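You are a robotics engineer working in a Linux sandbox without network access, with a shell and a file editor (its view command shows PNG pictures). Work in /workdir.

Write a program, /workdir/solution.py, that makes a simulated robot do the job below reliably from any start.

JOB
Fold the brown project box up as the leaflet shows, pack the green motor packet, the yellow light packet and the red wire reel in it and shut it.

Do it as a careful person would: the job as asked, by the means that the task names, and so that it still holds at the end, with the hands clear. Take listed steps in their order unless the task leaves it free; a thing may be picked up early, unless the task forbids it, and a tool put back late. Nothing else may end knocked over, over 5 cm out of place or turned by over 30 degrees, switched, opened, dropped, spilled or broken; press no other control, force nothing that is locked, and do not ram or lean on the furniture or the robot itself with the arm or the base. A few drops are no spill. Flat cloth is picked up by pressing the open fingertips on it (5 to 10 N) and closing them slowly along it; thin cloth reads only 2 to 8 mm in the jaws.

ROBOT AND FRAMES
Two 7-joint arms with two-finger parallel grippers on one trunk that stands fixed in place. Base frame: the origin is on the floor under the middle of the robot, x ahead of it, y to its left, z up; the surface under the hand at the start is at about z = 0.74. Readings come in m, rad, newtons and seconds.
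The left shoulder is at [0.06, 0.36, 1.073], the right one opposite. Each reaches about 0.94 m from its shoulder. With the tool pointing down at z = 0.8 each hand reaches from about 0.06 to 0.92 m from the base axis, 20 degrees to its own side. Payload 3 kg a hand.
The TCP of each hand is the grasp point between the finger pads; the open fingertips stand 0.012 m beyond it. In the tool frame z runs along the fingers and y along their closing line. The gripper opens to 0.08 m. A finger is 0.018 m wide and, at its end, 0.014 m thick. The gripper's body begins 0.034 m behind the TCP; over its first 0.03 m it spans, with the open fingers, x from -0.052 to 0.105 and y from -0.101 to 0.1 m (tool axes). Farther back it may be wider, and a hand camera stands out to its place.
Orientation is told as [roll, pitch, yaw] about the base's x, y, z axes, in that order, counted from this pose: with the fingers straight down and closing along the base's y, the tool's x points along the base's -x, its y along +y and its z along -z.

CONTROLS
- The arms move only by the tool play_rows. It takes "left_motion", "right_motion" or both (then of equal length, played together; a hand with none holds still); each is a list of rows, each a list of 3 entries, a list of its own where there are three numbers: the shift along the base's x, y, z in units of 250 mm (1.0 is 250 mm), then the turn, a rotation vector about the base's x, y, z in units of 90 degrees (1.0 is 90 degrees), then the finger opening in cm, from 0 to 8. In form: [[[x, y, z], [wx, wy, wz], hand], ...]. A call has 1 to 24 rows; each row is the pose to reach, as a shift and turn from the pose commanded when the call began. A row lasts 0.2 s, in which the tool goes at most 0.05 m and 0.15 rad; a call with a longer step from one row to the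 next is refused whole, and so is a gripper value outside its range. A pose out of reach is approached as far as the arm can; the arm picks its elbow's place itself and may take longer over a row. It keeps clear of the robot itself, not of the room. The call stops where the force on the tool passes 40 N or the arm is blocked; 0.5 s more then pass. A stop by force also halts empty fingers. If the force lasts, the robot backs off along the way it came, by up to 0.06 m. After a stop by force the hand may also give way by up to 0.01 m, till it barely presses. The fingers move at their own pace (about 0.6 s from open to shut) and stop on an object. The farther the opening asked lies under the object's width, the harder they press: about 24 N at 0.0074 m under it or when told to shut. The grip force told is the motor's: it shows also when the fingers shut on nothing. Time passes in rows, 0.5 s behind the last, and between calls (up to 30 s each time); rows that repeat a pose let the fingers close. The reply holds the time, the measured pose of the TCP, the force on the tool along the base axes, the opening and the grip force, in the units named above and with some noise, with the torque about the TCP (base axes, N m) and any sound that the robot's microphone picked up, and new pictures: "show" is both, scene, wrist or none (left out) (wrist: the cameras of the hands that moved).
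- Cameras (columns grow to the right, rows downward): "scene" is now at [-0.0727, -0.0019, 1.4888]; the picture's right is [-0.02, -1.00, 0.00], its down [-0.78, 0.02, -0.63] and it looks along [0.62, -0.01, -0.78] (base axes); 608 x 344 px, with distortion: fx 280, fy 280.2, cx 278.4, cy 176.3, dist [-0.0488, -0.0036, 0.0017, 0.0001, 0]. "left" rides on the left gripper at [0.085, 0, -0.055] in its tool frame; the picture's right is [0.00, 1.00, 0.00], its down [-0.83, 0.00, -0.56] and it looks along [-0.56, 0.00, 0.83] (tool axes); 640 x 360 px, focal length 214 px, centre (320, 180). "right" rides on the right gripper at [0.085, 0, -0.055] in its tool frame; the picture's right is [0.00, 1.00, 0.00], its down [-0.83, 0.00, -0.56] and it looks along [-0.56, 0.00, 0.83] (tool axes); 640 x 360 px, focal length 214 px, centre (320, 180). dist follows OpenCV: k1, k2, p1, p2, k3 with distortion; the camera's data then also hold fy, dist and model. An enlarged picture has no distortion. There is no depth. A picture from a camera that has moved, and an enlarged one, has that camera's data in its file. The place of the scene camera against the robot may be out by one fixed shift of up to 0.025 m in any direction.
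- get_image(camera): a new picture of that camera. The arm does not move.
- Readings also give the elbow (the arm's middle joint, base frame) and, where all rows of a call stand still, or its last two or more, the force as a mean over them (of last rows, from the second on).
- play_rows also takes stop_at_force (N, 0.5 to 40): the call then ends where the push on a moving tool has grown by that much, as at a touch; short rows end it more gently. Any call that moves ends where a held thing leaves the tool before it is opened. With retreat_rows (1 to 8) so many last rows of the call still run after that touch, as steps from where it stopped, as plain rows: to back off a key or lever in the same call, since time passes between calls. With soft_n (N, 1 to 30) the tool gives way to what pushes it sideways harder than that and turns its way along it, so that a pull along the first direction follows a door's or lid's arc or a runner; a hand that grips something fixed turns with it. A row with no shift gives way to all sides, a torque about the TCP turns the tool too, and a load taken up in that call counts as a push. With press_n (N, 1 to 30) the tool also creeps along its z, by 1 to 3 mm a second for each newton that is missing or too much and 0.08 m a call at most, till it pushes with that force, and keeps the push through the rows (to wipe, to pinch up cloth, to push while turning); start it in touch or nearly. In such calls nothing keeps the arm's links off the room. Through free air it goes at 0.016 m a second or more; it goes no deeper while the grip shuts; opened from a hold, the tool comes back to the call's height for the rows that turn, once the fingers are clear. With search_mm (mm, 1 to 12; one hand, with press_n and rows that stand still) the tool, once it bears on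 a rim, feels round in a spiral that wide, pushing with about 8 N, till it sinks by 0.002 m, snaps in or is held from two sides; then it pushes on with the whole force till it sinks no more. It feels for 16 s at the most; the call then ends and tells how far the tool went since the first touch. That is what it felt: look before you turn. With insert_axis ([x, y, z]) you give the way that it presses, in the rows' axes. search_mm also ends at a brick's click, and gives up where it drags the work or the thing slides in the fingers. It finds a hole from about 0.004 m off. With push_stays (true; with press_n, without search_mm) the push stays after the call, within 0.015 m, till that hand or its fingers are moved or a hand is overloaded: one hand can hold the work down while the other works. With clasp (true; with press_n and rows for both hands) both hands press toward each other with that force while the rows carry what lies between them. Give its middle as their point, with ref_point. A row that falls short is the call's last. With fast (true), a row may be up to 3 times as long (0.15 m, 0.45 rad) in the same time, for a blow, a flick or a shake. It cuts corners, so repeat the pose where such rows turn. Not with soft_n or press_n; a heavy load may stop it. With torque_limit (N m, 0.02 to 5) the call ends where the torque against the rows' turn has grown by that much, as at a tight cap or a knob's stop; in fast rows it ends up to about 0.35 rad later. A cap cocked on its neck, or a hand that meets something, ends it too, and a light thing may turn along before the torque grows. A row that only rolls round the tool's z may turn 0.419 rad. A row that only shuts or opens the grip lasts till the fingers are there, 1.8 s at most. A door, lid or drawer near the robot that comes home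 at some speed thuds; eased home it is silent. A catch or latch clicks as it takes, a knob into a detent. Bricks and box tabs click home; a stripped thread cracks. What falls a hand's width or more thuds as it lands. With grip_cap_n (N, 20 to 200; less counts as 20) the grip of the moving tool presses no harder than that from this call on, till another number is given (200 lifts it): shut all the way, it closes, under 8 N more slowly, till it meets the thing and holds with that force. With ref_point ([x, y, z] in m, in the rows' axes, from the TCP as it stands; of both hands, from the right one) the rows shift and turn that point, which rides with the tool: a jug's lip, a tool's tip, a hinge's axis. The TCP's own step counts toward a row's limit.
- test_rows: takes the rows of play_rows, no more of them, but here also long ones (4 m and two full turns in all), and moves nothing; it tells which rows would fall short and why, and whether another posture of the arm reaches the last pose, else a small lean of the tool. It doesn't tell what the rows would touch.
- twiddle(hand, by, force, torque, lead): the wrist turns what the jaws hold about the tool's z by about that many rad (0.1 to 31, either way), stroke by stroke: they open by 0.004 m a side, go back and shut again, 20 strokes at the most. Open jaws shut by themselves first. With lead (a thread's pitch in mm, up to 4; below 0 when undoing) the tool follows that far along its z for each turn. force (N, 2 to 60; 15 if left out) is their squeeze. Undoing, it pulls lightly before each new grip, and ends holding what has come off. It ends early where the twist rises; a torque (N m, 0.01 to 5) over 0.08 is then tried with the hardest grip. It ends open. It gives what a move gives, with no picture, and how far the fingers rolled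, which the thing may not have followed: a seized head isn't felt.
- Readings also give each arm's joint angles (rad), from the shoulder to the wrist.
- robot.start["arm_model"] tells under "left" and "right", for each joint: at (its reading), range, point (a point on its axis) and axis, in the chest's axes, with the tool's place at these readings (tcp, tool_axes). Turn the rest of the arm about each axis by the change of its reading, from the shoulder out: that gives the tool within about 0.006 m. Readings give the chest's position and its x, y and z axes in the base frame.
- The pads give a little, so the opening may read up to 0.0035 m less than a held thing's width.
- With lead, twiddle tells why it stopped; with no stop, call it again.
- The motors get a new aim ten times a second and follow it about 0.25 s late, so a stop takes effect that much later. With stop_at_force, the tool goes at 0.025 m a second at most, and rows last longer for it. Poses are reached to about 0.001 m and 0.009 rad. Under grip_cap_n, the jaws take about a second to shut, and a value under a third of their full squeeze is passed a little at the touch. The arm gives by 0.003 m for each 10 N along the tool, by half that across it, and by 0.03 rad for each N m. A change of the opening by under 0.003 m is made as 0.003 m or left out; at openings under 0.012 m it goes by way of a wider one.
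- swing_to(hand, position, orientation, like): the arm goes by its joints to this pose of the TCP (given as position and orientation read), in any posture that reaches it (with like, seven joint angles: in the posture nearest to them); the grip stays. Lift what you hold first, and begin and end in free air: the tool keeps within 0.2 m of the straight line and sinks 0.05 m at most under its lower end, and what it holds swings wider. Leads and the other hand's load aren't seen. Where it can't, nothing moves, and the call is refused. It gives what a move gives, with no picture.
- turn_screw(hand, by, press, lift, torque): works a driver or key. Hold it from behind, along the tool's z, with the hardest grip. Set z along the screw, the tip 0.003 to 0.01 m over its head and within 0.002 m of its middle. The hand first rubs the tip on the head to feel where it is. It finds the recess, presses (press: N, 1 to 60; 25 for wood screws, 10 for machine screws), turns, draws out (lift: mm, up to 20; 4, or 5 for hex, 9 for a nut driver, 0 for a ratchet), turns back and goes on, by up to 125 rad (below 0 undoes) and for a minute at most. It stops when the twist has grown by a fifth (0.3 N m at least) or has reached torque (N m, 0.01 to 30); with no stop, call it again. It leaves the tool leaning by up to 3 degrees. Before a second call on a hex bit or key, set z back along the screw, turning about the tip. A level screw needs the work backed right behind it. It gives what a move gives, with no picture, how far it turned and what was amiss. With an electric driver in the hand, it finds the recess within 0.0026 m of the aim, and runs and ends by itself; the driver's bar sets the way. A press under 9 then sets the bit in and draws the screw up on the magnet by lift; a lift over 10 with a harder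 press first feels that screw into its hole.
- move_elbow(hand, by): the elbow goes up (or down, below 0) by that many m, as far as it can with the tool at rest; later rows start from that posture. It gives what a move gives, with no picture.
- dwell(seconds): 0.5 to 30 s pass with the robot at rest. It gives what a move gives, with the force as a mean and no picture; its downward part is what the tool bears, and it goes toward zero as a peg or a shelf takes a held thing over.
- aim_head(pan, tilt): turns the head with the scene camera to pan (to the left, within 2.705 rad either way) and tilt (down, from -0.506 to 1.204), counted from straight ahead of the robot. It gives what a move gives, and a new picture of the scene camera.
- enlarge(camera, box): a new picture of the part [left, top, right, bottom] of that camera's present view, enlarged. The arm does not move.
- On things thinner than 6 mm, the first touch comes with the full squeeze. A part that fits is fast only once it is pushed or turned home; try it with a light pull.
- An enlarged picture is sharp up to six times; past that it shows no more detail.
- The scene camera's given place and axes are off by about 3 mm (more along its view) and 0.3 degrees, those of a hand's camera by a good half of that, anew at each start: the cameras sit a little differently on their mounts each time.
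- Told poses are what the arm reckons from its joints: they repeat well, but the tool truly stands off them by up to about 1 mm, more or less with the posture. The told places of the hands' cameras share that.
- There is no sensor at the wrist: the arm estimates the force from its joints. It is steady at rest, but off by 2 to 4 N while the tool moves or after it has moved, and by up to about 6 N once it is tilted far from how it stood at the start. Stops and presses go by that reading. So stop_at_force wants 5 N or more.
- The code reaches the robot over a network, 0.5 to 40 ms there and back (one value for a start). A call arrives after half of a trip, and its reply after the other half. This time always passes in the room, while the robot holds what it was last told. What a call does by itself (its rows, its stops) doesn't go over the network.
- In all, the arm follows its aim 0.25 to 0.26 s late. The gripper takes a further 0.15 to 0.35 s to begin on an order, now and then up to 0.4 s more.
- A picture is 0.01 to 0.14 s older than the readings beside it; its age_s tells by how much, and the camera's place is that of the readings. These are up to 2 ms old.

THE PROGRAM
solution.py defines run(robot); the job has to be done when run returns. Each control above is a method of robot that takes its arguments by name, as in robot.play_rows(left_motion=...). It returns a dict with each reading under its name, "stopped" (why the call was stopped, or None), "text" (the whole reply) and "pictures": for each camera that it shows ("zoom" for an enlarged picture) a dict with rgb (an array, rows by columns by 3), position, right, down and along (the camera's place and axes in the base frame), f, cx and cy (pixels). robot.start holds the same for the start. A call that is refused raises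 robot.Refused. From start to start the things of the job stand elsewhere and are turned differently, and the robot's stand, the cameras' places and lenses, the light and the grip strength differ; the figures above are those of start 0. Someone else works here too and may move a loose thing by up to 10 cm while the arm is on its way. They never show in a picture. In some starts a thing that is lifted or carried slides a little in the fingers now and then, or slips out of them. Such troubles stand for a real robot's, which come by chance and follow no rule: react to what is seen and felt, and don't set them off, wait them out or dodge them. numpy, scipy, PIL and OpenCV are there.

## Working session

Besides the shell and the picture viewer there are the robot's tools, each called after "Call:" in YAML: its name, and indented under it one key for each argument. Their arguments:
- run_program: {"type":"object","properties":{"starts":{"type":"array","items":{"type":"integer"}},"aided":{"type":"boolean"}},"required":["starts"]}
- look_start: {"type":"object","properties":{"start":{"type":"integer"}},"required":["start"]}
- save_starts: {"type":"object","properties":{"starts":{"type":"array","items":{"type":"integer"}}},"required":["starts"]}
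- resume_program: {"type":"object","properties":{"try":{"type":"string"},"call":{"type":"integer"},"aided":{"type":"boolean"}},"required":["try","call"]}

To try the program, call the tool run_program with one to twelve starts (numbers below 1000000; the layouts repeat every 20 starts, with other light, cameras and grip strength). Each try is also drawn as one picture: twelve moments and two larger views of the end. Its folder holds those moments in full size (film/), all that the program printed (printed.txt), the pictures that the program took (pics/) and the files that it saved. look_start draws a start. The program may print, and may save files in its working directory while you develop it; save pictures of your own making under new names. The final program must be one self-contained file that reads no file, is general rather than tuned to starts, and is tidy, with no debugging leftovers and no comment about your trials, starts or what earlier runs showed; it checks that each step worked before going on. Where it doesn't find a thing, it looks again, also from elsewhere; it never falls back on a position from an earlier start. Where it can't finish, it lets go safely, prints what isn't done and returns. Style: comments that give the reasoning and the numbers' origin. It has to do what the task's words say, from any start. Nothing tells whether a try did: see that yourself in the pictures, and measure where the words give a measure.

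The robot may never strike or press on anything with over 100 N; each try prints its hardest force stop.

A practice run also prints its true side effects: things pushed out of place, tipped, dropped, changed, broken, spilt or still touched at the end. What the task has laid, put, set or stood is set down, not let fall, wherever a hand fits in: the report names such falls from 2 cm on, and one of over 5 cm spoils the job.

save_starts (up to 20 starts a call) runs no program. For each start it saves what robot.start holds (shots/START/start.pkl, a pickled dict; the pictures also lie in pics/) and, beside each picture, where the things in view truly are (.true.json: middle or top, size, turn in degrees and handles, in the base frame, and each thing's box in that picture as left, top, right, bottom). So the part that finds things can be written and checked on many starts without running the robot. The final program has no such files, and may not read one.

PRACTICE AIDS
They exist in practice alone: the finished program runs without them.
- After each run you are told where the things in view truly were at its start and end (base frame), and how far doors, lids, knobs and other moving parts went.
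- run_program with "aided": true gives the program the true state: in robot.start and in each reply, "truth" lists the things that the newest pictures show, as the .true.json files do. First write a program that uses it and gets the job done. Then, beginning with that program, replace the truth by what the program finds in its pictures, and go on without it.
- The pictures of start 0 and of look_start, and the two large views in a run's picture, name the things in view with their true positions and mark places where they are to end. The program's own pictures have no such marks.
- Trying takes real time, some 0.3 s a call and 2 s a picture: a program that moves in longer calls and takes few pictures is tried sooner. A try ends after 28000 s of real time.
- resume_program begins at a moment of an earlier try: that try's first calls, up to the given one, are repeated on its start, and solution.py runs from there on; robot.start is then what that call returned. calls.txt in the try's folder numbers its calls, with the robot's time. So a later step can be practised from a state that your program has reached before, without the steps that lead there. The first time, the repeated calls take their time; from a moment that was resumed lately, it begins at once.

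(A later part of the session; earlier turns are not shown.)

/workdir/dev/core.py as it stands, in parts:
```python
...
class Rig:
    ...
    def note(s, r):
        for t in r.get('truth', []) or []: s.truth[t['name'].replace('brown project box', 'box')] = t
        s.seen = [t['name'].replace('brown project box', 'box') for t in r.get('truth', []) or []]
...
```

```bash
cd /workdir; ls; ls dev; cat dev/mk; cat dev/core.py
```

```text
dev
pics
runs
shots
solution.py
start0
core.py
dry.py
e1.py
e2.py
e3.py
e4.py
e5.py
e6.py
e7.py
e8.py
lib0.py
lib1.py
mk
mont.py
steps.py
t1.py
t2.py
t3.py
#!/bin/sh
cd /workdir/dev; cat core.py steps.py $1.py > ../solution.py; [ "$2" = n ] || python3 dry.py $2
import numpy as np
from collections import namedtuple
from scipy.spatial.transform import Rotation as Rot
from PIL import Image
np.set_printoptions(precision=1, suppress=True, linewidth=200)
DOWN = np.diag([-1., 1., -1.])
TIP, HW, TH = 12.0, 8.7, 13.7
Pose = namedtuple('Pose', 'p R o')          # fingertip middle (mm), tool axes, opening (mm)
def rx(d): return Rot.from_euler('x', d, degrees=True).as_matrix()
def ry(d): return Rot.from_euler('y', d, degrees=True).as_matrix()
def rz(d): return Rot.from_euler('z', d, degrees=True).as_matrix()
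def rv(R): return Rot.from_matrix(R).as_rotvec()
def mv(v): return Rot.from_rotvec(v).as_matrix()
def sind(a): return np.sin(np.radians(a))
def cosd(a): return np.cos(np.radians(a))
def wrap(a, mid=0.0): return (a - mid + 180) % 360 - 180 + mid
def moved(q, x=0, y=0, z=0, o=None): return Pose(q.p + [x, y, z], q.R, q.o if o is None else o)
class Quit(Exception): pass
class Frame:
    def __init__(s, x, y, z, yaw): s.c = np.array([x, y, z], float); s.yaw = yaw; s.B = rz(yaw)
    def point(s, x, y, z=0): return s.c + s.B @ np.array([x, y, z], float)
    def local(s, p): return s.B.T @ (np.array(p) - s.c)
    def pose(s, x, y, z, yaw, o=0, lx=0, ly=0, ref=(0, 0)):
        L = s.B @ rx(-ly) @ ry(lx)
        return Pose(s.point(x, y, z) - L @ [ref[0], ref[1], 0], L @ rz(yaw) @ DOWN, o)
def heading(hand, R):
    z = -R[:, 2]; w = np.cross(z, [0, 0, 1]); n = np.linalg.norm(w)
    U = mv(w / n * np.arctan2(n, z[2])) if n > 1e-9 else np.eye(3)
    x = -(U @ R)[:, 0]
    return wrap(np.degrees(np.arctan2(x[1], x[0])), -80 if hand == 'left' else 80), U.T
class Rig:
    strict = True
    def __init__(s, robot):
        s.robot = robot; s.last = robot.start; s.n = 0; s.truth = {}; s.seen = []
        s.cmd = {h: s.pose(h) for h in ('left', 'right')}
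        s.note(robot.start)
    def note(s, r):
        for t in r.get('truth', []) or []: s.truth[t['name'].replace('brown project box', 'box')] = t
        s.seen = [t['name'].replace('brown project box', 'box') for t in r.get('truth', []) or []]
    def pose(s, h):
        R = Rot.from_euler('xyz', s.last[h + '_orientation']).as_matrix() @ DOWN
        return Pose(np.array(s.last[h + '_position']) * 1000 + TIP * R[:, 2], R, s.last[h + '_opening'] * 1000)
    def force(s, h): return np.array(s.last[h + '_contact_force'])
    def sync(s, h): s.cmd[h] = s.pose(h)._replace(o=s.cmd[h].o)
    def go(s, left=None, right=None, step=40, turn=0.13, **kw):
        ways = {h: (w if isinstance(w, list) else [w]) for h, w in (('left', left), ('right', right)) if w is not None}
        tcp = lambda q: q.p - TIP * q.R[:, 2]
        cur = {h: s.cmd[h] for h in ways}; rows = {h: [] for h in ways}
        for i in range(max(len(w) for w in ways.values())):
            nxt = {h: w[min(i, len(w) - 1)] for h, w in ways.items()}
            W = {h: rv(nxt[h].R @ cur[h].R.T) for h in ways}
            k = max(1, int(np.ceil(max(max(np.linalg.norm(nxt[h].p - cur[h].p) / step, np.linalg.norm(W[h]) / turn) for h in ways) - 1e-6)))
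            for h in ways:
                rows[h] += [Pose(cur[h].p + (nxt[h].p - cur[h].p) * j / k, mv(W[h] * j / k) @ cur[h].R, nxt[h].o) for j in range(1, k + 1)]
            cur = nxt
        for a in range(0, len(next(iter(rows.values()))), 24):
            args = {h + '_motion': [[((tcp(q) - tcp(s.cmd[h])) / 250).tolist(), (rv(q.R @ s.cmd[h].R.T) / (np.pi / 2)).tolist(), float(np.clip(q.o / 10, 0, 8))] for q in rows[h][a:a + 24]] for h in rows}
            s.last = r = s.robot.play_rows(**args, **kw); s.note(r); s.n += 1
            for h in rows: s.cmd[h] = rows[h][a:a + 24][-1]
            if 'click' in r['text']: print('CLICK')
            if not r['stopped'] and 'press_n' not in kw:
                for h in rows:
                    e = np.linalg.norm(s.pose(h).p - s.cmd[h].p)
                    if e > 14: print('SHORT', h, round(e), [l[:200] for l in r['text'].split('\n')[:2]], r[h + '_joint angles']); raise Quit()
            if r['stopped']:
                print('STOP', r['stopped'][:130])
                for h in rows: s.sync(h)
                if 'stop_at_force' not in kw and s.strict: raise Quit()
                return r
        return r
    def way(s, hand, q, high):
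        a = s.cmd[hand]; (ya, La), (yb, Lb) = heading(hand, a.R), heading(hand, q.R)
        A = a.p.copy(); A[2] = max(A[2], high); B = q.p.copy(); B[2] = max(B[2], high)
        w = rv(Lb @ La.T)
        return [Pose(A, a.R, a.o)] + [Pose(A + (B - A) * t, mv(w * t) @ La @ rz(ya + (yb - ya) * t) @ DOWN, q.o) for t in (1 / 3, 2 / 3, 1)] + [q]
    def travel(s, high, **to): return s.go(**{h: s.way(h, q, high) for h, q in to.items()})
    def press(s, hand, n=22):
        s.go(**{hand: [s.cmd[hand]] * 6}, press_n=7, insert_axis=[0, 0, -1]); s.sync(hand)
        if n > 7: s.go(**{hand: [s.cmd[hand]] * 6}, press_n=n, push_stays=True, insert_axis=[0, 0, -1]); s.sync(hand)
    def zoom(s, name, pt, half=250, cam='scene'):
        if not hasattr(s, 'scene'):
            pics = s.robot.start.get('pictures') or {}
            if 'scene' not in pics:
                r = s.robot.get_image(camera='scene'); pics = r['pictures']; s.note(r); s.n += 1
            s.scene = pics['scene']
        c = s.scene
        d = np.array(pt) / 1000 - c['position']; z = d @ c['along']
        u = c['cx'] + c['f'] * d @ c['right'] / z; v = c['cy'] + c['f'] * d @ c['down'] / z
        w = c['f'] * half / 1000 / z; hh = w * 346 / 608
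        r = s.robot.enlarge(camera=cam, box=[int(u - w), int(v - hh), int(u + w), int(v + hh)]); s.n += 1
        s.note(r)
        if name: Image.fromarray(r['pictures']['zoom']['rgb']).save(name + '.png')
        return r
    def shot(s, name, cam):
        r = s.robot.get_image(camera=cam); s.note(r); s.n += 1
        Image.fromarray(r['pictures'][cam]['rgb']).save(name + '.png')
    def box(s):
        if 'DRY' in globals() and hasattr(s, 'F'): return s.F
        if 'box' not in s.truth: s.note(s.robot.get_image(camera='scene')); s.n += 1
        b = s.truth['box']; s.F = Frame(b['centre'][0] * 1000, b['centre'][1] * 1000, 740, b['yaw'])
        return s.F
    def rep(s, tag):
        b = s.truth['box']; F = s.F
        ab = lambda n: ''.join(w[0].upper() if w not in ('lid',) else 'Li' for w in n.split()[1:])
        I = lambda v: ','.join('%d' % round(x) for x in v)
        print(tag, '#%d' % s.n, 'box', I(F.local(np.array(b['centre']) * 1000)), 'y%g t%g' % (b['yaw'], b['tilt']), ' '.join('%s=%.0f' % (ab(n), s.truth[n]['now']) for n in sorted(s.truth) if 'now' in s.truth[n] and abs(s.truth[n]['now']) > 1.5 and n in s.seen),
              *['| %s %s o%.0f F %s' % (h[0], I(F.local(s.pose(h).p)), s.pose(h).o, I(F.B.T @ s.force(h))) for h in ('left', 'right')])
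def run(robot):
    g = Rig(robot); g.box()
    try: main(g)
    except Quit:
        g.zoom('zq', g.F.point(0, 40, 30)); g.rep('quit')
```

```bash
cd /workdir; cat dev/steps.py; cat dev/t1.py; cat dev/t2.py; cat dev/dry.py; cat dev/mont.py
```

```text
CX = {'left': -90, 'right': 90}     # closing line along X, camera away from the other hand
def rest(hand, F): return F.pose(-40, 330 if hand == 'left' else -290, 200, CX[hand], 80)
def item(g, name):
    t = g.truth[name]; return np.array(t['centre']) * 1000, t['yaw'], np.array(t['size']) * 1000
def carry(g, hand, name, to, yaw):
    c, a, size = item(g, name); T = Frame(0, 0, 740, 0)
    a = wrap(2 * a, 2 * yaw) / 2 if size[0] > size[1] + 5 else yaw
    q = T.pose(c[0], c[1], 5, a, 70)
    g.go(**{hand: g.way(hand, q, 740 + 80) + [q]})
    g.go(**{hand: [q._replace(o=size[1] - 7)]})
    g.travel(740 + 50, **{hand: T.pose(to[0], to[1], 8, yaw, size[1] - 7)})
    g.go(**{hand: [T.pose(to[0], to[1], 5, yaw, size[1] - 7)] * 2 + [T.pose(to[0], to[1], 5, yaw, 70)] * 4 + [T.pose(to[0], to[1], 80, yaw, 70)]})
def hold(g, hand, x, y, lean=0, o=80, n=22, high=90, yaw=None):
    q = g.F.pose(x, y, 5.5 + HW * abs(sind(lean)), CX[hand] if yaw is None else yaw, o, ly=lean)
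    g.go(**{hand: g.way(hand, moved(q, z=8), 740 + high) + [moved(q, z=3), q]})
    g.press(hand, n); anchor(g, hand)
ITEMS = {'green motor packet': 'left', 'yellow light packet': 'left', 'red wire reel': 'right'}
def park(g, W):
    mid = W.point(0, 44)[:2]
    for name, hand in ITEMS.items():
        c = item(g, name)[0][:2]
        if np.linalg.norm(c - mid) > 265: continue
        others = [item(g, n)[0][:2] for n in ITEMS if n != name]
        S = [mid + [x, y] for x in range(-100, 151, 10) for y in range(-330, 331, 10) if np.hypot(x, y) > 275 and all(np.linalg.norm(mid + [x, y] - o) > 95 for o in others)]
        to = min(S, key=lambda p: np.linalg.norm(p - c))
        carry(g, hand, name, to, CX[hand] / 90 * 0)
        g.truth[name]['centre'] = [to[0] / 1000, to[1] / 1000, 0.75]
def slide(g, to):
    F = g.F; turn = wrap(to.yaw - F.yaw); k = 1 if turn > 0 else -1
    def at(t, x, z):
        G = Frame(*(F.c + (to.c - F.c) * (1 - (1 - t) ** 2)), F.yaw + turn * t)
        return {h: G.pose(s * (x + TH), 25 + 10 * w, z, CX[h], ly=12 * w, ref=(0, HW * w)) for h, s, w in (('left', -k, 1), ('right', k, -1))}
    g.go(**{h: g.way(h, q, 740 + 90) + [moved(q, z=-5)] for h, q in at(0, 143, 8).items()})
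    g.go(**{h: [at(0, x, z)[h] for x, z in ((139, 1), (135, 0.3), (132, 0.3), (130, 0.3), (128, 0.3))] for h in CX}); g.rep('squeezed')
    n = int(np.ceil(max(abs(turn) / 7, np.linalg.norm(to.c - F.c) / 12, 2)))
    W = [at(0, 128, 2), at(0, 128, 4)] + [at(t, 128, 4) for t in np.arange(1, n + 1) / n] + [at(1, 128, 4), at(1, 128, 2), at(1, 128, 1)]
    g.go(**{h: [w[h] for w in W] for h in CX}); g.rep('turned')
    g.go(**{h: [at(1, 132, 1)[h], at(1, 138, 2)[h], at(1, 138, 70)[h], moved(at(1, 138, 90)[h], y=-CX[h] * 1.0)] for h in CX}); g.F = to
    g.travel(830, left=to.pose(0, 200, 90, -90, 80), right=to.pose(0, -160, 90, 90, 0))
def polar(a, r, n=1.5): return r * cosd(a) + n * sind(a), 1.5 + r * sind(a) - n * cosd(a)
def lift_way(L, d, top=40):
    A = np.array([a for a in (3, 7, 12, 18, 25, 32, 40, 48, 56) if a <= top])
    return [((L - d) * cosd(a), (L - d / 2) * sind(a)) for a in A]
def follow(g):
    # the blank goes with the hand that holds it
    hand, q0, F0 = g.anchor; q = g.pose(hand); a = np.degrees(rv(q.R @ q0.R.T)[2])
    c = q.p + rz(a) @ (F0.c - q0.p); g.F = Frame(c[0], c[1], F0.c[2], F0.yaw + a)
def anchor(g, hand): g.anchor = (hand, g.pose(hand), g.F)
def side(g, s, y=15, lean=15, d=6, last=152):
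    P = lambda u, z: g.F.pose(s * (89 + u), y, z, 90, 0, ly=-lean, ref=(-s * TH, -HW))
    L = 42
    g.go(right=g.way('right', P(L + 8, 6), 740 + 62) + [P(L + 7, 2.5), P(L + 5, 0.7), P(L + 2, 0), P(L, 0), P(L - 2, 0), P(L - 4, 0), P(L - d, 0)]); g.rep('edge'); follow(g)
    g.go(right=[P(*w) for w in lift_way(L, d - 1) + [(L + 1, 23), (L + 5, 12), (L + 4, 5), (L - 2, 5), (L - 6, 5)]]); g.rep('again'); follow(g)
    g.go(right=[P(L * cosd(a) - 4, L * sind(a) - 9) for a in (25, 37, 50, 62)] + [P(8, 31)] + [P(*polar(a, 32)) for a in np.linspace(95, last, 5)]); g.rep('over'); follow(g)
    g.go(right=[P(*polar(a, 32)) for a in (120, 95)] + [P(25, 34), P(35, 60)]); g.rep('back'); follow(g)
def ear(g, s, pinch=14):
    # the inner finger goes round the ear's hinge; the outer one stays outside the side wall
    def P(x, y, z, o): return g.F.pose(s * (x + o / 2), y, z, 90, o)        # x: the inner finger's pad
    g.go(right=g.way('right', P(135, -88, 26, 50), 740 + 70) + [P(110, -87, 26, 50), P(85, -82, 26, 50), P(72, -72, 26, 50), P(62, -58, 26, 50), P(60, -42, 26, 50), P(60, -26, 26, 50)])
    g.go(right=[P(93 - pinch, -25, 26, pinch)] * 5); g.rep('pinch')
    g.go(right=[P(70, -25, 26, 40)] * 3 + [P(70, -25, 70, 40)]); g.rep('free'); follow(g)
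def roll_point(beta, r):
    h = np.array([-56.6 + 6.9 * sind(beta / 2), 44.5 + 6.9 * cosd(beta / 2)])
    return h + r * np.array([sind(beta), cosd(beta)]) + 1.5 * np.array([-cosd(beta), sind(beta)])
def front_up(g, d=6):
    P = lambda u, z, roll=0: g.F.pose(0, -56.6 - u, z, 0, 0, ly=-roll, ref=(0, TH))
    L = 88.4
    g.go(right=g.way('right', P(L + 8, 6), 740 + 70) + [P(L + 7, 2.5), P(L + 5, 0.7), P(L + 2, 0), P(L, 0), P(L - 2, 0), P(L - 4, 0), P(L - d, 0)]); g.rep('edge'); follow(g)
    g.go(right=[P((L - 5) * cosd(a), (L - 2.5) * sind(a)) for a in (2, 4, 7, 11, 15, 20, 26, 32, 38)]); g.rep('lifted')
    g.go(right=[P(L - 5, 45, 5), P(L + 5, 28, 12), P(L + 5, 14, 18), P(L - 2, 14, 18), P(L - 6, 14, 18)]); g.rep('again'); follow(g)
    g.go(right=[P(L * cosd(a) - 7, L * sind(a) - 10, min(30, a)) for a in (22, 30, 40, 50, 62, 75)] + [P(0, 77, 30)]); g.rep('up')
    for b in (20, 40):
        y, z = roll_point(b, 28); g.go(right=P(-56.6 - y, z, 30 + b / 5), step=8); g.rep('roll%d' % b)
    g.go(right=[P(0, 78, 30), P(45, 75, 25), P(75, 65, 20)]); g.rep('off'); follow(g)
def front_roll(g, o=34):
    P = lambda y, z, roll=0, ref=TH: g.F.pose(0, y, z, 0, o, ly=-roll, ref=(0, o / 2 + ref))
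    g.go(right=[P(-130, 58, 10), P(-100, 62, 10), P(-80, 72, 15), P(-58, 80, 20)], step=10); g.rep('up')
    g.go(right=[P(*roll_point(b, 34 - b / 20), 20) for b in (15, 30, 45)], step=8); g.rep('roll45')
    g.go(right=[P(*roll_point(b, 34 - b / 20), 22) for b in (60, 70)] + [P(-25, 47, 22, 0), P(-25, 42, 22, 0)], step=6); g.rep('roll100')
    g.zoom('b1', g.F.point(0, -20, 30), 150)
    g.go(left=[moved(g.cmd['left'], z=10), moved(g.cmd['left'], y=40, z=60), moved(g.cmd['left'], y=120, z=90)]); g.rep('unheld')
    g.go(right=[P(-25, 36, 10, 0), P(-25, 28, 0, 0), P(-25, 19, 0, 0)], step=5); g.rep('down')
    for k in (22, 14, 4):
        g.go(right=[g.F.pose(0, -58.1 + max(k, 10) / 2, 19, 0, k)] * 4); g.rep('pinch')
    g.go(right=[g.F.pose(0, -53, 19, 0, 40)] * 4 + [g.F.pose(0, -53, 80, 0, 40)]); g.rep('free')
def main(g):
    m = g.F.point(0, 44)
    W = Frame(m[0] - 60, m[1] - 44, 740, 0)
    park(g, W)
    slide(g, W)
    g.zoom('a0', W.point(0, 40)); g.box(); g.rep('slid')
    hold(g, 'left', 0, 112, lean=22)
    g.zoom('a1', W.point(0, 40)); g.box(); g.rep('held')
    side(g, 1)
    side(g, -1)
    ear(g, 1)
    g.zoom('a2', W.point(0, 40)); g.rep('ear')
def main(g):
    if 'DRY' in globals():
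        hold(g, 'left', 0, 112, lean=22)
    anchor(g, 'left')
    side(g, -1)
    ear(g, -1); ear(g, 1)
    g.go(right=g.way('right', g.F.pose(0, -160, 70, 0), 810))
    hold(g, 'left', 0, 30, lean=20, high=40)
    g.zoom('a0', g.F.point(0, -20, 30), 180); g.box(); anchor(g, 'left'); g.rep('held')
    front_up(g)
    g.zoom('a1', g.F.point(0, -20, 30), 180)
    hold(g, 'left', 0, 80, lean=28, high=20); g.box(); anchor(g, 'left'); g.rep('held')
    front_roll(g)
    g.zoom('b2', g.F.point(0, -20, 30), 150); g.rep('end')
# offline run of solution.py with a perfect robot: prints the least gap between the hands and the least height of hand body/camera
import sys, json, glob, pickle, numpy as np
from scipy.spatial import cKDTree
from scipy.spatial.transform import Rotation as Rot
DOWN=np.diag([-1.,1,-1])
def boxpts(x0,x1,y0,y1,w0,w1,d=7):
    g=[np.linspace(a,b,max(2,int((b-a)/d)+1)) for a,b in((x0,x1),(y0,y1),(w0,w1))]
    P=np.array(np.meshgrid(*g,indexing='ij')).reshape(3,-1).T
    k=np.zeros(len(P),bool)
    for i in range(3): k|=(P[:,i]==g[i][0])|(P[:,i]==g[i][-1])
    return P[k]
def cyl(r,w0,w1): return np.array([[r*np.cos(a),r*np.sin(a),w] for a in np.linspace(0,6.28,36) for w in np.arange(w0,w1+1,10)])
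BODY=np.vstack([boxpts(-20,20,-102,102,46,70),boxpts(-29,29,-102,102,70,110),boxpts(-52,-29,-13,13,57,93),cyl(44,120,170),cyl(50,180,290)]+
   [[[x,y,w] for x,w in((77,75),(96,68),(110,81),(90,94),(93,80),(60,100),(45,105)) for y in(-14,0,14)]])
def hand(o):
    f=np.vstack([boxpts(-8.7,8.7,o/2,o/2+14,0,18),boxpts(-9,9,o/2+5,o/2+20,18,30),boxpts(-10.5,10.5,o/2+5,o/2+26,30,46)])
    return np.vstack([f,f*[1,-1,1]])
def fk(m,q):
    R=np.eye(3); t=np.zeros(3); P=[]; A=[]
    for p,a,d in zip(np.array(m['point']),np.array(m['axis']),np.array(q)-m['at']):
        P.append(R@p+t); A.append(R@a); Q=Rot.from_rotvec(a*d).as_matrix(); t=t+R@(p-Q@p); R=R@Q
    z=np.array([0,0,1.073])
    return R@m['tcp']+t+z,R@np.array(m['tool_axes']).T,np.array(P)+z,np.array(A)
def ik(m,q,p,R):
    lo,hi=np.array(m['range']).T
    for it in range(12):
        p1,R1,P,A=fk(m,q); e=np.r_[p-p1,Rot.from_matrix(R@R1.T).as_rotvec()]
        if np.abs(e).max()<2e-4: break
        J=np.vstack([np.cross(A,p1-P).T,A.T]); Ji=J.T@np.linalg.inv(J@J.T+1e-5*np.eye(6)); q=np.clip(q+Ji@e+(it==0)*(np.eye(7)-Ji@J)@np.array([0,0,-.3*q[2],0,0,0,0]),lo,hi)
    return q,np.abs(e).max(),min((q-lo).min(),(hi-q).min()),int(np.argmin(np.minimum(q-lo,hi-q)))+1
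def caps(m,q,h):
    _,_,P,A=fk(m,q); P=P*1000; s=A[5]*(1 if h=='right' else -1); W=P[5]; f=(W-P[3])/np.linalg.norm(W-P[3]); C=[]
    for a,b,r in((W+85*s,W+85*s-130*f,42),(W+50*s,W-20*s,52),(P[3],W-200*f,65),(W-200*f,W+85*s-130*f,45)):
        C+=[np.r_[a+(b-a)*t,r] for t in np.linspace(0,1,6)]
    return np.array(C)
class Dry:
    class Refused(Exception): pass
    def __init__(s,start,box=None):
        s.start=pickle.load(open(f'/workdir/shots/{start}/start.pkl','rb')); T={}
        for f in glob.glob(f'/workdir/shots/{start}/pics/*.true.json'):
            for t in json.load(open(f))['things']: T[t['name']]=t
        if box: T['brown project box'].update(centre=[box[0],box[1],.741],yaw=box[2])
        s.start['truth']=list(T.values()); s.r=dict(s.start); s.r.update(stopped=None,text=''); s.n=0; s.t=0
        s.st={h:[np.array(s.start[h+'_position']),Rot.from_euler('xyz',s.start[h+'_orientation']).as_matrix()@DOWN,80] for h in('left','right')}
        s.m=s.start['arm_model']; s.q={h:np.array(s.m[h]['at']) for h in s.m}
    def pts(s,h,q):
        p,R,o=q; T=lambda P:p*1000+(np.c_[P[:,:2],12-P[:,2]])@R.T
        return T(BODY),T(hand(o))
    def play_rows(s,left_motion=None,right_motion=None,**kw):
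        M={h:m for h,m in(('left',left_motion),('right',right_motion)) if m}; q0={h:list(s.st[h]) for h in s.st}; s.n+=1
        gap=(999,0); low=999; ag=(999,0); lim=(9,'')
        for i in range(len(next(iter(M.values())))):
            for h,m in M.items():
                q=[q0[h][0]+np.array(m[i][0])*.25,Rot.from_rotvec(np.array(m[i][1])*np.pi/2).as_matrix()@q0[h][1],m[i][2]*10]
                if not kw.get('fast') and np.linalg.norm(q[0]-s.st[h][0])>.0501: print('  !! long row',s.n)
                s.st[h]=q; s.q[h],e,mg,j=ik(s.m[h],s.q[h],q[0],q[1]); lim=min(lim,(mg-(e>.002),h+str(j)))
            A,B=s.pts('left',s.st['left']),s.pts('right',s.st['right'])
            d=cKDTree(np.vstack(A)).query(np.vstack(B),distance_upper_bound=60)[0].min(); gap=min(gap,(d,i)); low=min(low,A[0][:,2].min()-740,B[0][:,2].min()-740)
            CA,CB=caps(s.m['left'],s.q['left'],'left'),caps(s.m['right'],s.q['right'],'right')
            d=min((np.linalg.norm(CA[:,None,:3]-CB[None,:,:3],axis=2)-CA[:,3:]-CB[:,3]).min(),(cKDTree(B[0]).query(CA[:,:3])[0]-CA[:,3]).min(),(cKDTree(A[0]).query(CB[:,:3])[0]-CB[:,3]).min()); ag=min(ag,(d,i))
            s.t+=.2
        s.t+=.5
        if gap[0]<30 or low<25 or ag[0]<40 or lim[0]<.1: gap=(float(gap[0]),gap[1]); ag=(float(ag[0]),ag[1]); low=float(low); lim=(float(lim[0]),lim[1]); print('[!%d'%s.n+(' gap %.0f r%d'%gap)*(gap[0]<30)+(' arms %.0f r%d'%ag)*(ag[0]<40)+(' low %.0f'%low)*(low<25)+(' lim %.2f %s'%lim)*(lim[0]<.1)+']',end=' ')
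        for h in s.st:
            s.r[h+'_position']=s.st[h][0]; s.r[h+'_orientation']=Rot.from_matrix(s.st[h][1]@DOWN).as_euler('xyz'); s.r[h+'_opening']=s.st[h][2]/1000
        return dict(s.r)
    def get_image(s,camera): s.n+=1; return dict(s.r)
    def enlarge(s,**k): s.n+=1; r=dict(s.r); r['pictures']={'zoom':s.start['pictures']['scene']}; return r
    def dwell(s,**k): return dict(s.r)
if __name__=='__main__':
    import os; os.chdir('/tmp'); ns={'DRY':True}; exec(open('/workdir/solution.py').read(),ns)
    d=Dry(0,(float(os.environ.get('BX',.5)),float(os.environ.get('BY',-.04)),float(os.environ.get('BA',0))))
    if '-v' not in sys.argv: ns['Rig'].rep=lambda s,t:print(t,s.n,end='; ')
    ns['run'](d); print('\ntime %.0f'%d.t)
import sys, glob, os
from PIL import Image, ImageDraw
# usage: mont.py run_number cols [scale] names...   (names may be globs; default: all pngs saved by program)
run=sorted(glob.glob(f'/workdir/runs/{int(sys.argv[1]):03d}_*'))[-1]
cols=int(sys.argv[2]); sc=float(sys.argv[3])
fs=[]
for n in sys.argv[4:] or ['*']:
    fs+=[f for f in sorted(glob.glob(f'{run}/{n}.png')) if not f.endswith('film.png')]
ims=[Image.open(f).convert('RGB') for f in fs]
W,H=int(ims[0].size[0]*sc),int(ims[0].size[1]*sc)
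rows=(len(ims)+cols-1)//cols
o=Image.new('RGB',(cols*W,rows*H))
for i,(m,f) in enumerate(zip(ims,fs)):
    m=m.resize((W,H),Image.LANCZOS).point(lambda v:int(255*(v/255)**0.8)); ImageDraw.Draw(m).text((4,4),os.path.basename(f)[:-4],fill=(255,255,0))
    o.paste(m,((i%cols)*W,(i//cols)*H))
o.save('/workdir/pics/m.png'); print(run,len(ims),o.size)
```

View /workdir/start0/pics/000_scene.png

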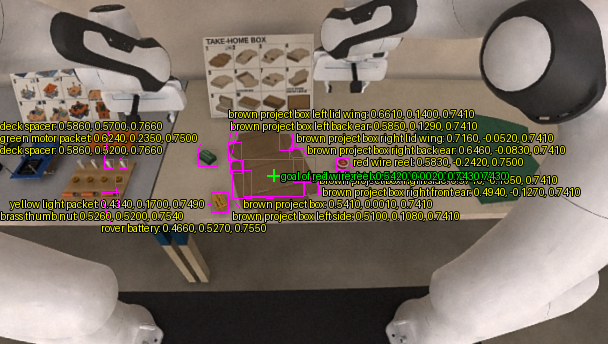

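```bash
cd /workdir; ls runs | tail -8; ls runs/025_start0 runs/025_start0/pics; cat runs/025_start0/printed.txt; cat runs/025_start0/calls.txt | cut -c1-150 | tail -25; cat shots/0/pics/*scene.true.json | head -c 2500
```

```text
022_start0
023_start0
023_start9
024_start0
024_start9
025_start0
026_start0
027_start0
runs/025_start0:
a0.png
a1.png
a2.png
calls.txt
film
film.png
pics
printed.txt
solution.py

runs/025_start0/pics:
000_left.json
000_left.png
000_right.json
000_right.png
000_scene.json
000_scene.png
025_zoom.json
025_zoom.png
030_zoom.json
030_zoom.png
049_zoom.json
049_zoom.png
squeezed #15 box 0,0,2 y-74 t0  | l -144,27,2 o0 F -8,0,3 | r 145,23,2 o0 F 6,-1,3
turned #16 box 27,-26,2 y0 t0  | l -39,-158,2 o0 F -4,-6,3 | r 43,119,5 o0 F 3,6,0
slid #19 box 0,0,2 y0 t0  | l 0,201,90 o80 F -2,0,-2 | r 0,-159,91 o0 F 0,1,0
held #23 box 0,0,2 y0 t0  | l 0,112,6 o80 F -8,4,23 | r 0,-159,91 o0 F -1,2,0
edge #24 box -1,-1,2 y0 t0 RS=3 | l 0,111,6 o80 F -7,4,20 | r 143,21,5 o0 F 11,1,1
over #25 box -1,-1,1 y-1 t0 RBE=-2 RFE=-2 RS=137 | l 0,111,6 o80 F -6,1,21 | r 77,24,26 o0 F 2,2,6
back #26 box -1,-1,2 y-1 t0 RS=68 | l 0,111,6 o80 F -6,1,22 | r 137,23,63 o0 F 0,1,-1
edge #27 box 2,0,2 y0 t0 RS=68 | l 2,112,6 o80 F -3,4,22 | r -143,22,3 o0 F -8,-2,2
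over #28 box 6,0,2 y1 t0 LS=14 RS=68 | l 4,112,6 o80 F 0,4,22 | r -77,24,21 o0 F -1,2,1
back #29 box 6,0,2 y1 t0 LS=14 RS=68 | l 4,112,6 o80 F 1,1,21 | r -137,24,63 o0 F -1,1,0
ear90 #31 box 6,0,2 y1 t0 RFE=116 RS=75 | l 4,112,6 o80 F 1,1,21 | r 95,-42,27 o70 F -1,1,1
ear130 #32 box 6,0,2 y1 t0 RFE=146 RS=94 | l 4,112,6 o80 F 1,1,22 | r 81,-25,26 o28 F 2,1,1
pinch #33 box 5,0,2 y1 t0 RFE=155 RS=95 | l 4,112,6 o80 F 0,0,21 | r 83,-26,27 o20 F 2,1,2
pinch #34 box 5,0,2 y1 t0 RFE=168 RS=96 | l 4,112,6 o80 F 0,0,21 | r 87,-25,26 o12 F 2,0,1
pinch #35 box 5,0,2 y1 t0 RFE=172 RS=91 | l 4,112,6 o80 F 0,0,21 | r 90,-25,27 o8 F 2,1,-1
free #36 box 5,0,2 y1 t0 RFE=99 RS=69 | l 4,112,6 o80 F 0,0,21 | r 89,-26,65 o40 F -1,0,0
ear #37 box 5,0,2 y1 t0 RFE=99 RS=69 | l 4,112,6 o80 F 0,0,21 | r 89,-26,65 o40 F -1,0,0
13 33.5 s play_rows
14 35.0 s play_rows
15 36.5 s play_rows
16 40.3 s play_rows
17 42.3 s play_rows
18 44.5 s play_rows
19 44.5 s enlarge
20 46.8 s play_rows
21 48.5 s play_rows
22 50.2 s play_rows
23 50.2 s enlarge
24 54.1 s play_rows
25 59.0 s play_rows
26 60.3 s play_rows
27 64.8 s play_rows
28 69.7 s play_rows
29 71.8 s play_rows
30 75.3 s play_rows
31 78.0 s play_rows
32 79.5 s play_rows
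33 81.3 s play_rows
34 82.7 s play_rows
35 84.0 s play_rows
36 85.7 s play_rows
37 85.7 s enlarge
{"time_s": 0.0, "things": [{"name": "brown project box", "centre": [0.541, 0.001, 0.741], "size": [0.178, 0.113, 0.003], "yaw": -74.0, "tilt": 0, "foot_top_z": [0.74, 0.743], "box": [243, 159, 303, 196]}, {"name": "green motor packet", "centre": [0.624, 0.235, 0.75], "size": [0.058, 0.038, 0.02], "yaw": -130.0, "tilt": 0, "foot_top_z": [0.74, 0.76], "box": [198, 149, 217, 166]}, {"name": "brown project box inside", "top": [0.542, 0.002, 0.743], "size": [0.151, 0.076], "yaw": -74.0}, {"name": "yellow light packet", "centre": [0.434, 0.17, 0.749], "size": [0.055, 0.036, 0.018], "yaw": 28.0, "tilt": 0, "foot_top_z": [0.74, 0.758], "box": [211, 192, 228, 212]}, {"name": "red wire reel", "centre": [0.583, -0.242, 0.75], "size": [0.042, 0.042, 0.02], "yaw": 102.0, "tilt": 0, "foot_top_z": [0.74, 0.76], "box": [336, 158, 349, 170]}, {"name": "brown project box right back ear", "centre": [0.646, -0.083, 0.741], "handles": [[0.662, -0.074, 0.741]], "moves": "turns", "axis": [0.28, -0.96, 0.0], "pivot": [0.622, -0.091, 0.741], "now": 0.0, "shut_open": [90.0, 0.0], "box": [289, 148, 303, 159]}, {"name": "brown project box right side", "centre": [0.571, -0.105, 0.741], "moves": "turns", "axis": [-0.96, -0.28, 0.0], "pivot": [0.565, -0.084, 0.741], "now": 0.0, "shut_open": [90.0, 0.0], "box": [293, 157, 315, 182]}, {"name": "deck spacer", "centre": [0.586, 0.52, 0.766], "size": [0.013, 0.013, 0.036], "yaw": 90.0, "tilt": 0, "foot_top_z": [0.748, 0.784], "box": [119, 159, 127, 168]}, {"name": "brass thumb nut", "centre": [0.526, 0.52, 0.754], "size": [0.021, 0.021, 0.013], "yaw": 90.0, "tilt": 0, "foot_top_z": [0.748, 0.761], "box": [115, 175, 123, 183]}, {"name": "brown project box right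 lid wing", "centre": [0.716, -0.052, 0.741], "handles": [[0.729, -0.061, 0.741]], "moves": "turns", "axis": [-0.96, -0.28, 0.0], "pivot": [0.709, -0.038, 0.741], "now": 0.0, "shut_open": [90.0, 0.0], "box": [279, 133, 292, 150]}, {"name": "brown project box left back ear", "centre": [0.585, 0.129, 0.741], "handles": [[0.604, 0.125, 0.741]], "moves": "turns", "axis": [0.28, -0.96, 0.0], "pivot": [0.561, 0.123, 0.741], "now": 0.0, "shut_open": [90.0, 0.0], "box": [230, 160, 242, 173]}, {"name": "brown project box right front ear", "centre": [0.494, -0.127, 0.741], "handles": [[0.473, -0.129, 0.741]], "moves": "turns", "axis": [-0.28, 0.96, 0.0], "pivot": [0.52, -0.12, 0.741], "now": -0.0, "shut_open": [90.0, 0.0], "box": [304, 178, 318, 195]}, {"name": "rover battery", "centre": [0.466, 
```

```bash
cd /workdir; python3 dev/mont.py 25 2 1.0 a0 a1 a2; ls pics | head -50; ls runs/001_start0 runs/002* 2>/dev/null | head -40
```

```text
/workdir/runs/025_start0 3 (1216, 692)
all.png
blank.png
leaf.png
leaf4.png
m.png
runs/002_start0:
blank.png
calls.txt
film
film.png
l1.png
l2.png
l3.png
l4.png
leaf.png
pics
printed.txt
solution.py
```

View /workdir/pics/m.png

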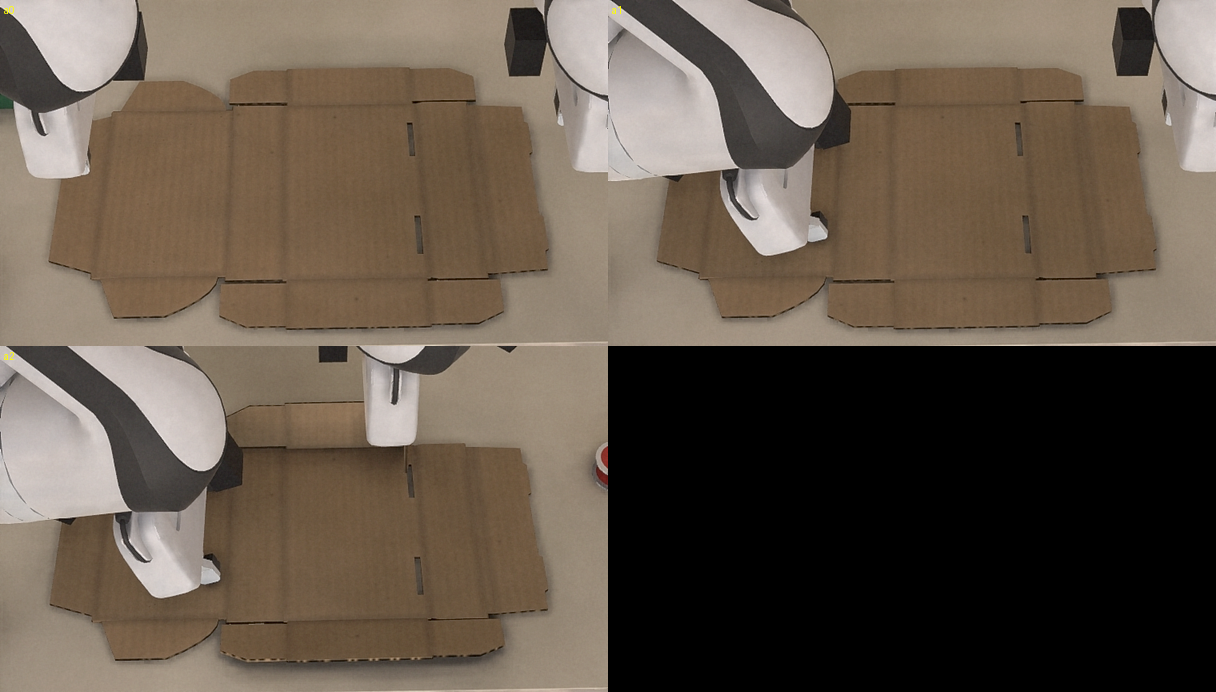

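```bash
cd /workdir/dev; python3 - <<'E'
s=open('core.py').read()
s=s.replace("        s.note(robot.start)\n    def note","        for h in s.cmd:\n            o = s.cmd[h].o; s.cmd[h] = s.cmd[h]._replace(o=0 if o < 2 else 80 if o > 78 else o)\n        s.note(robot.start)\n    def note")
open('core.py','w').write(s)
E
./mk t2; view=1
```

```text
edge 5; again 6; [!7 arms 11 r9] over 7; [!8 arms 28 r0] back 8; [!9 arms 30 r11] [!10 arms 29 r0] pinch 10; [!11 arms 30 r0] free 11; [!12 arms -5 r17] [!13 arms -5 r0] pinch 13; [!14 arms -5 r0] free 14; [!15 arms 2 r0] [!16 arms 35 r3] [!17 arms 39 r0] [!18 arms 39 r0] held 19; [!20 arms 32 r12] edge 20; [!21 arms 25 r8] lifted 21; [!22 arms 34 r0 low 22] again 22; [!23 arms 27 r7 low 16] up 23; [!24 arms 26 r1] roll20 24; [!25 arms 27 r0] roll40 25; [!26 arms 27 r1] off 26; [!28 low 25] [!29 low 25] [!30 low 25] held 30; [!31 low 25] up 31; [!32 low 25] roll45 32; [!33 arms 13 r6 low 25] roll100 33; [!35 arms 11 r0] unheld 35; down 36; pinch 37; pinch 38; pinch 39; free 40; end 41; 
time 76
```

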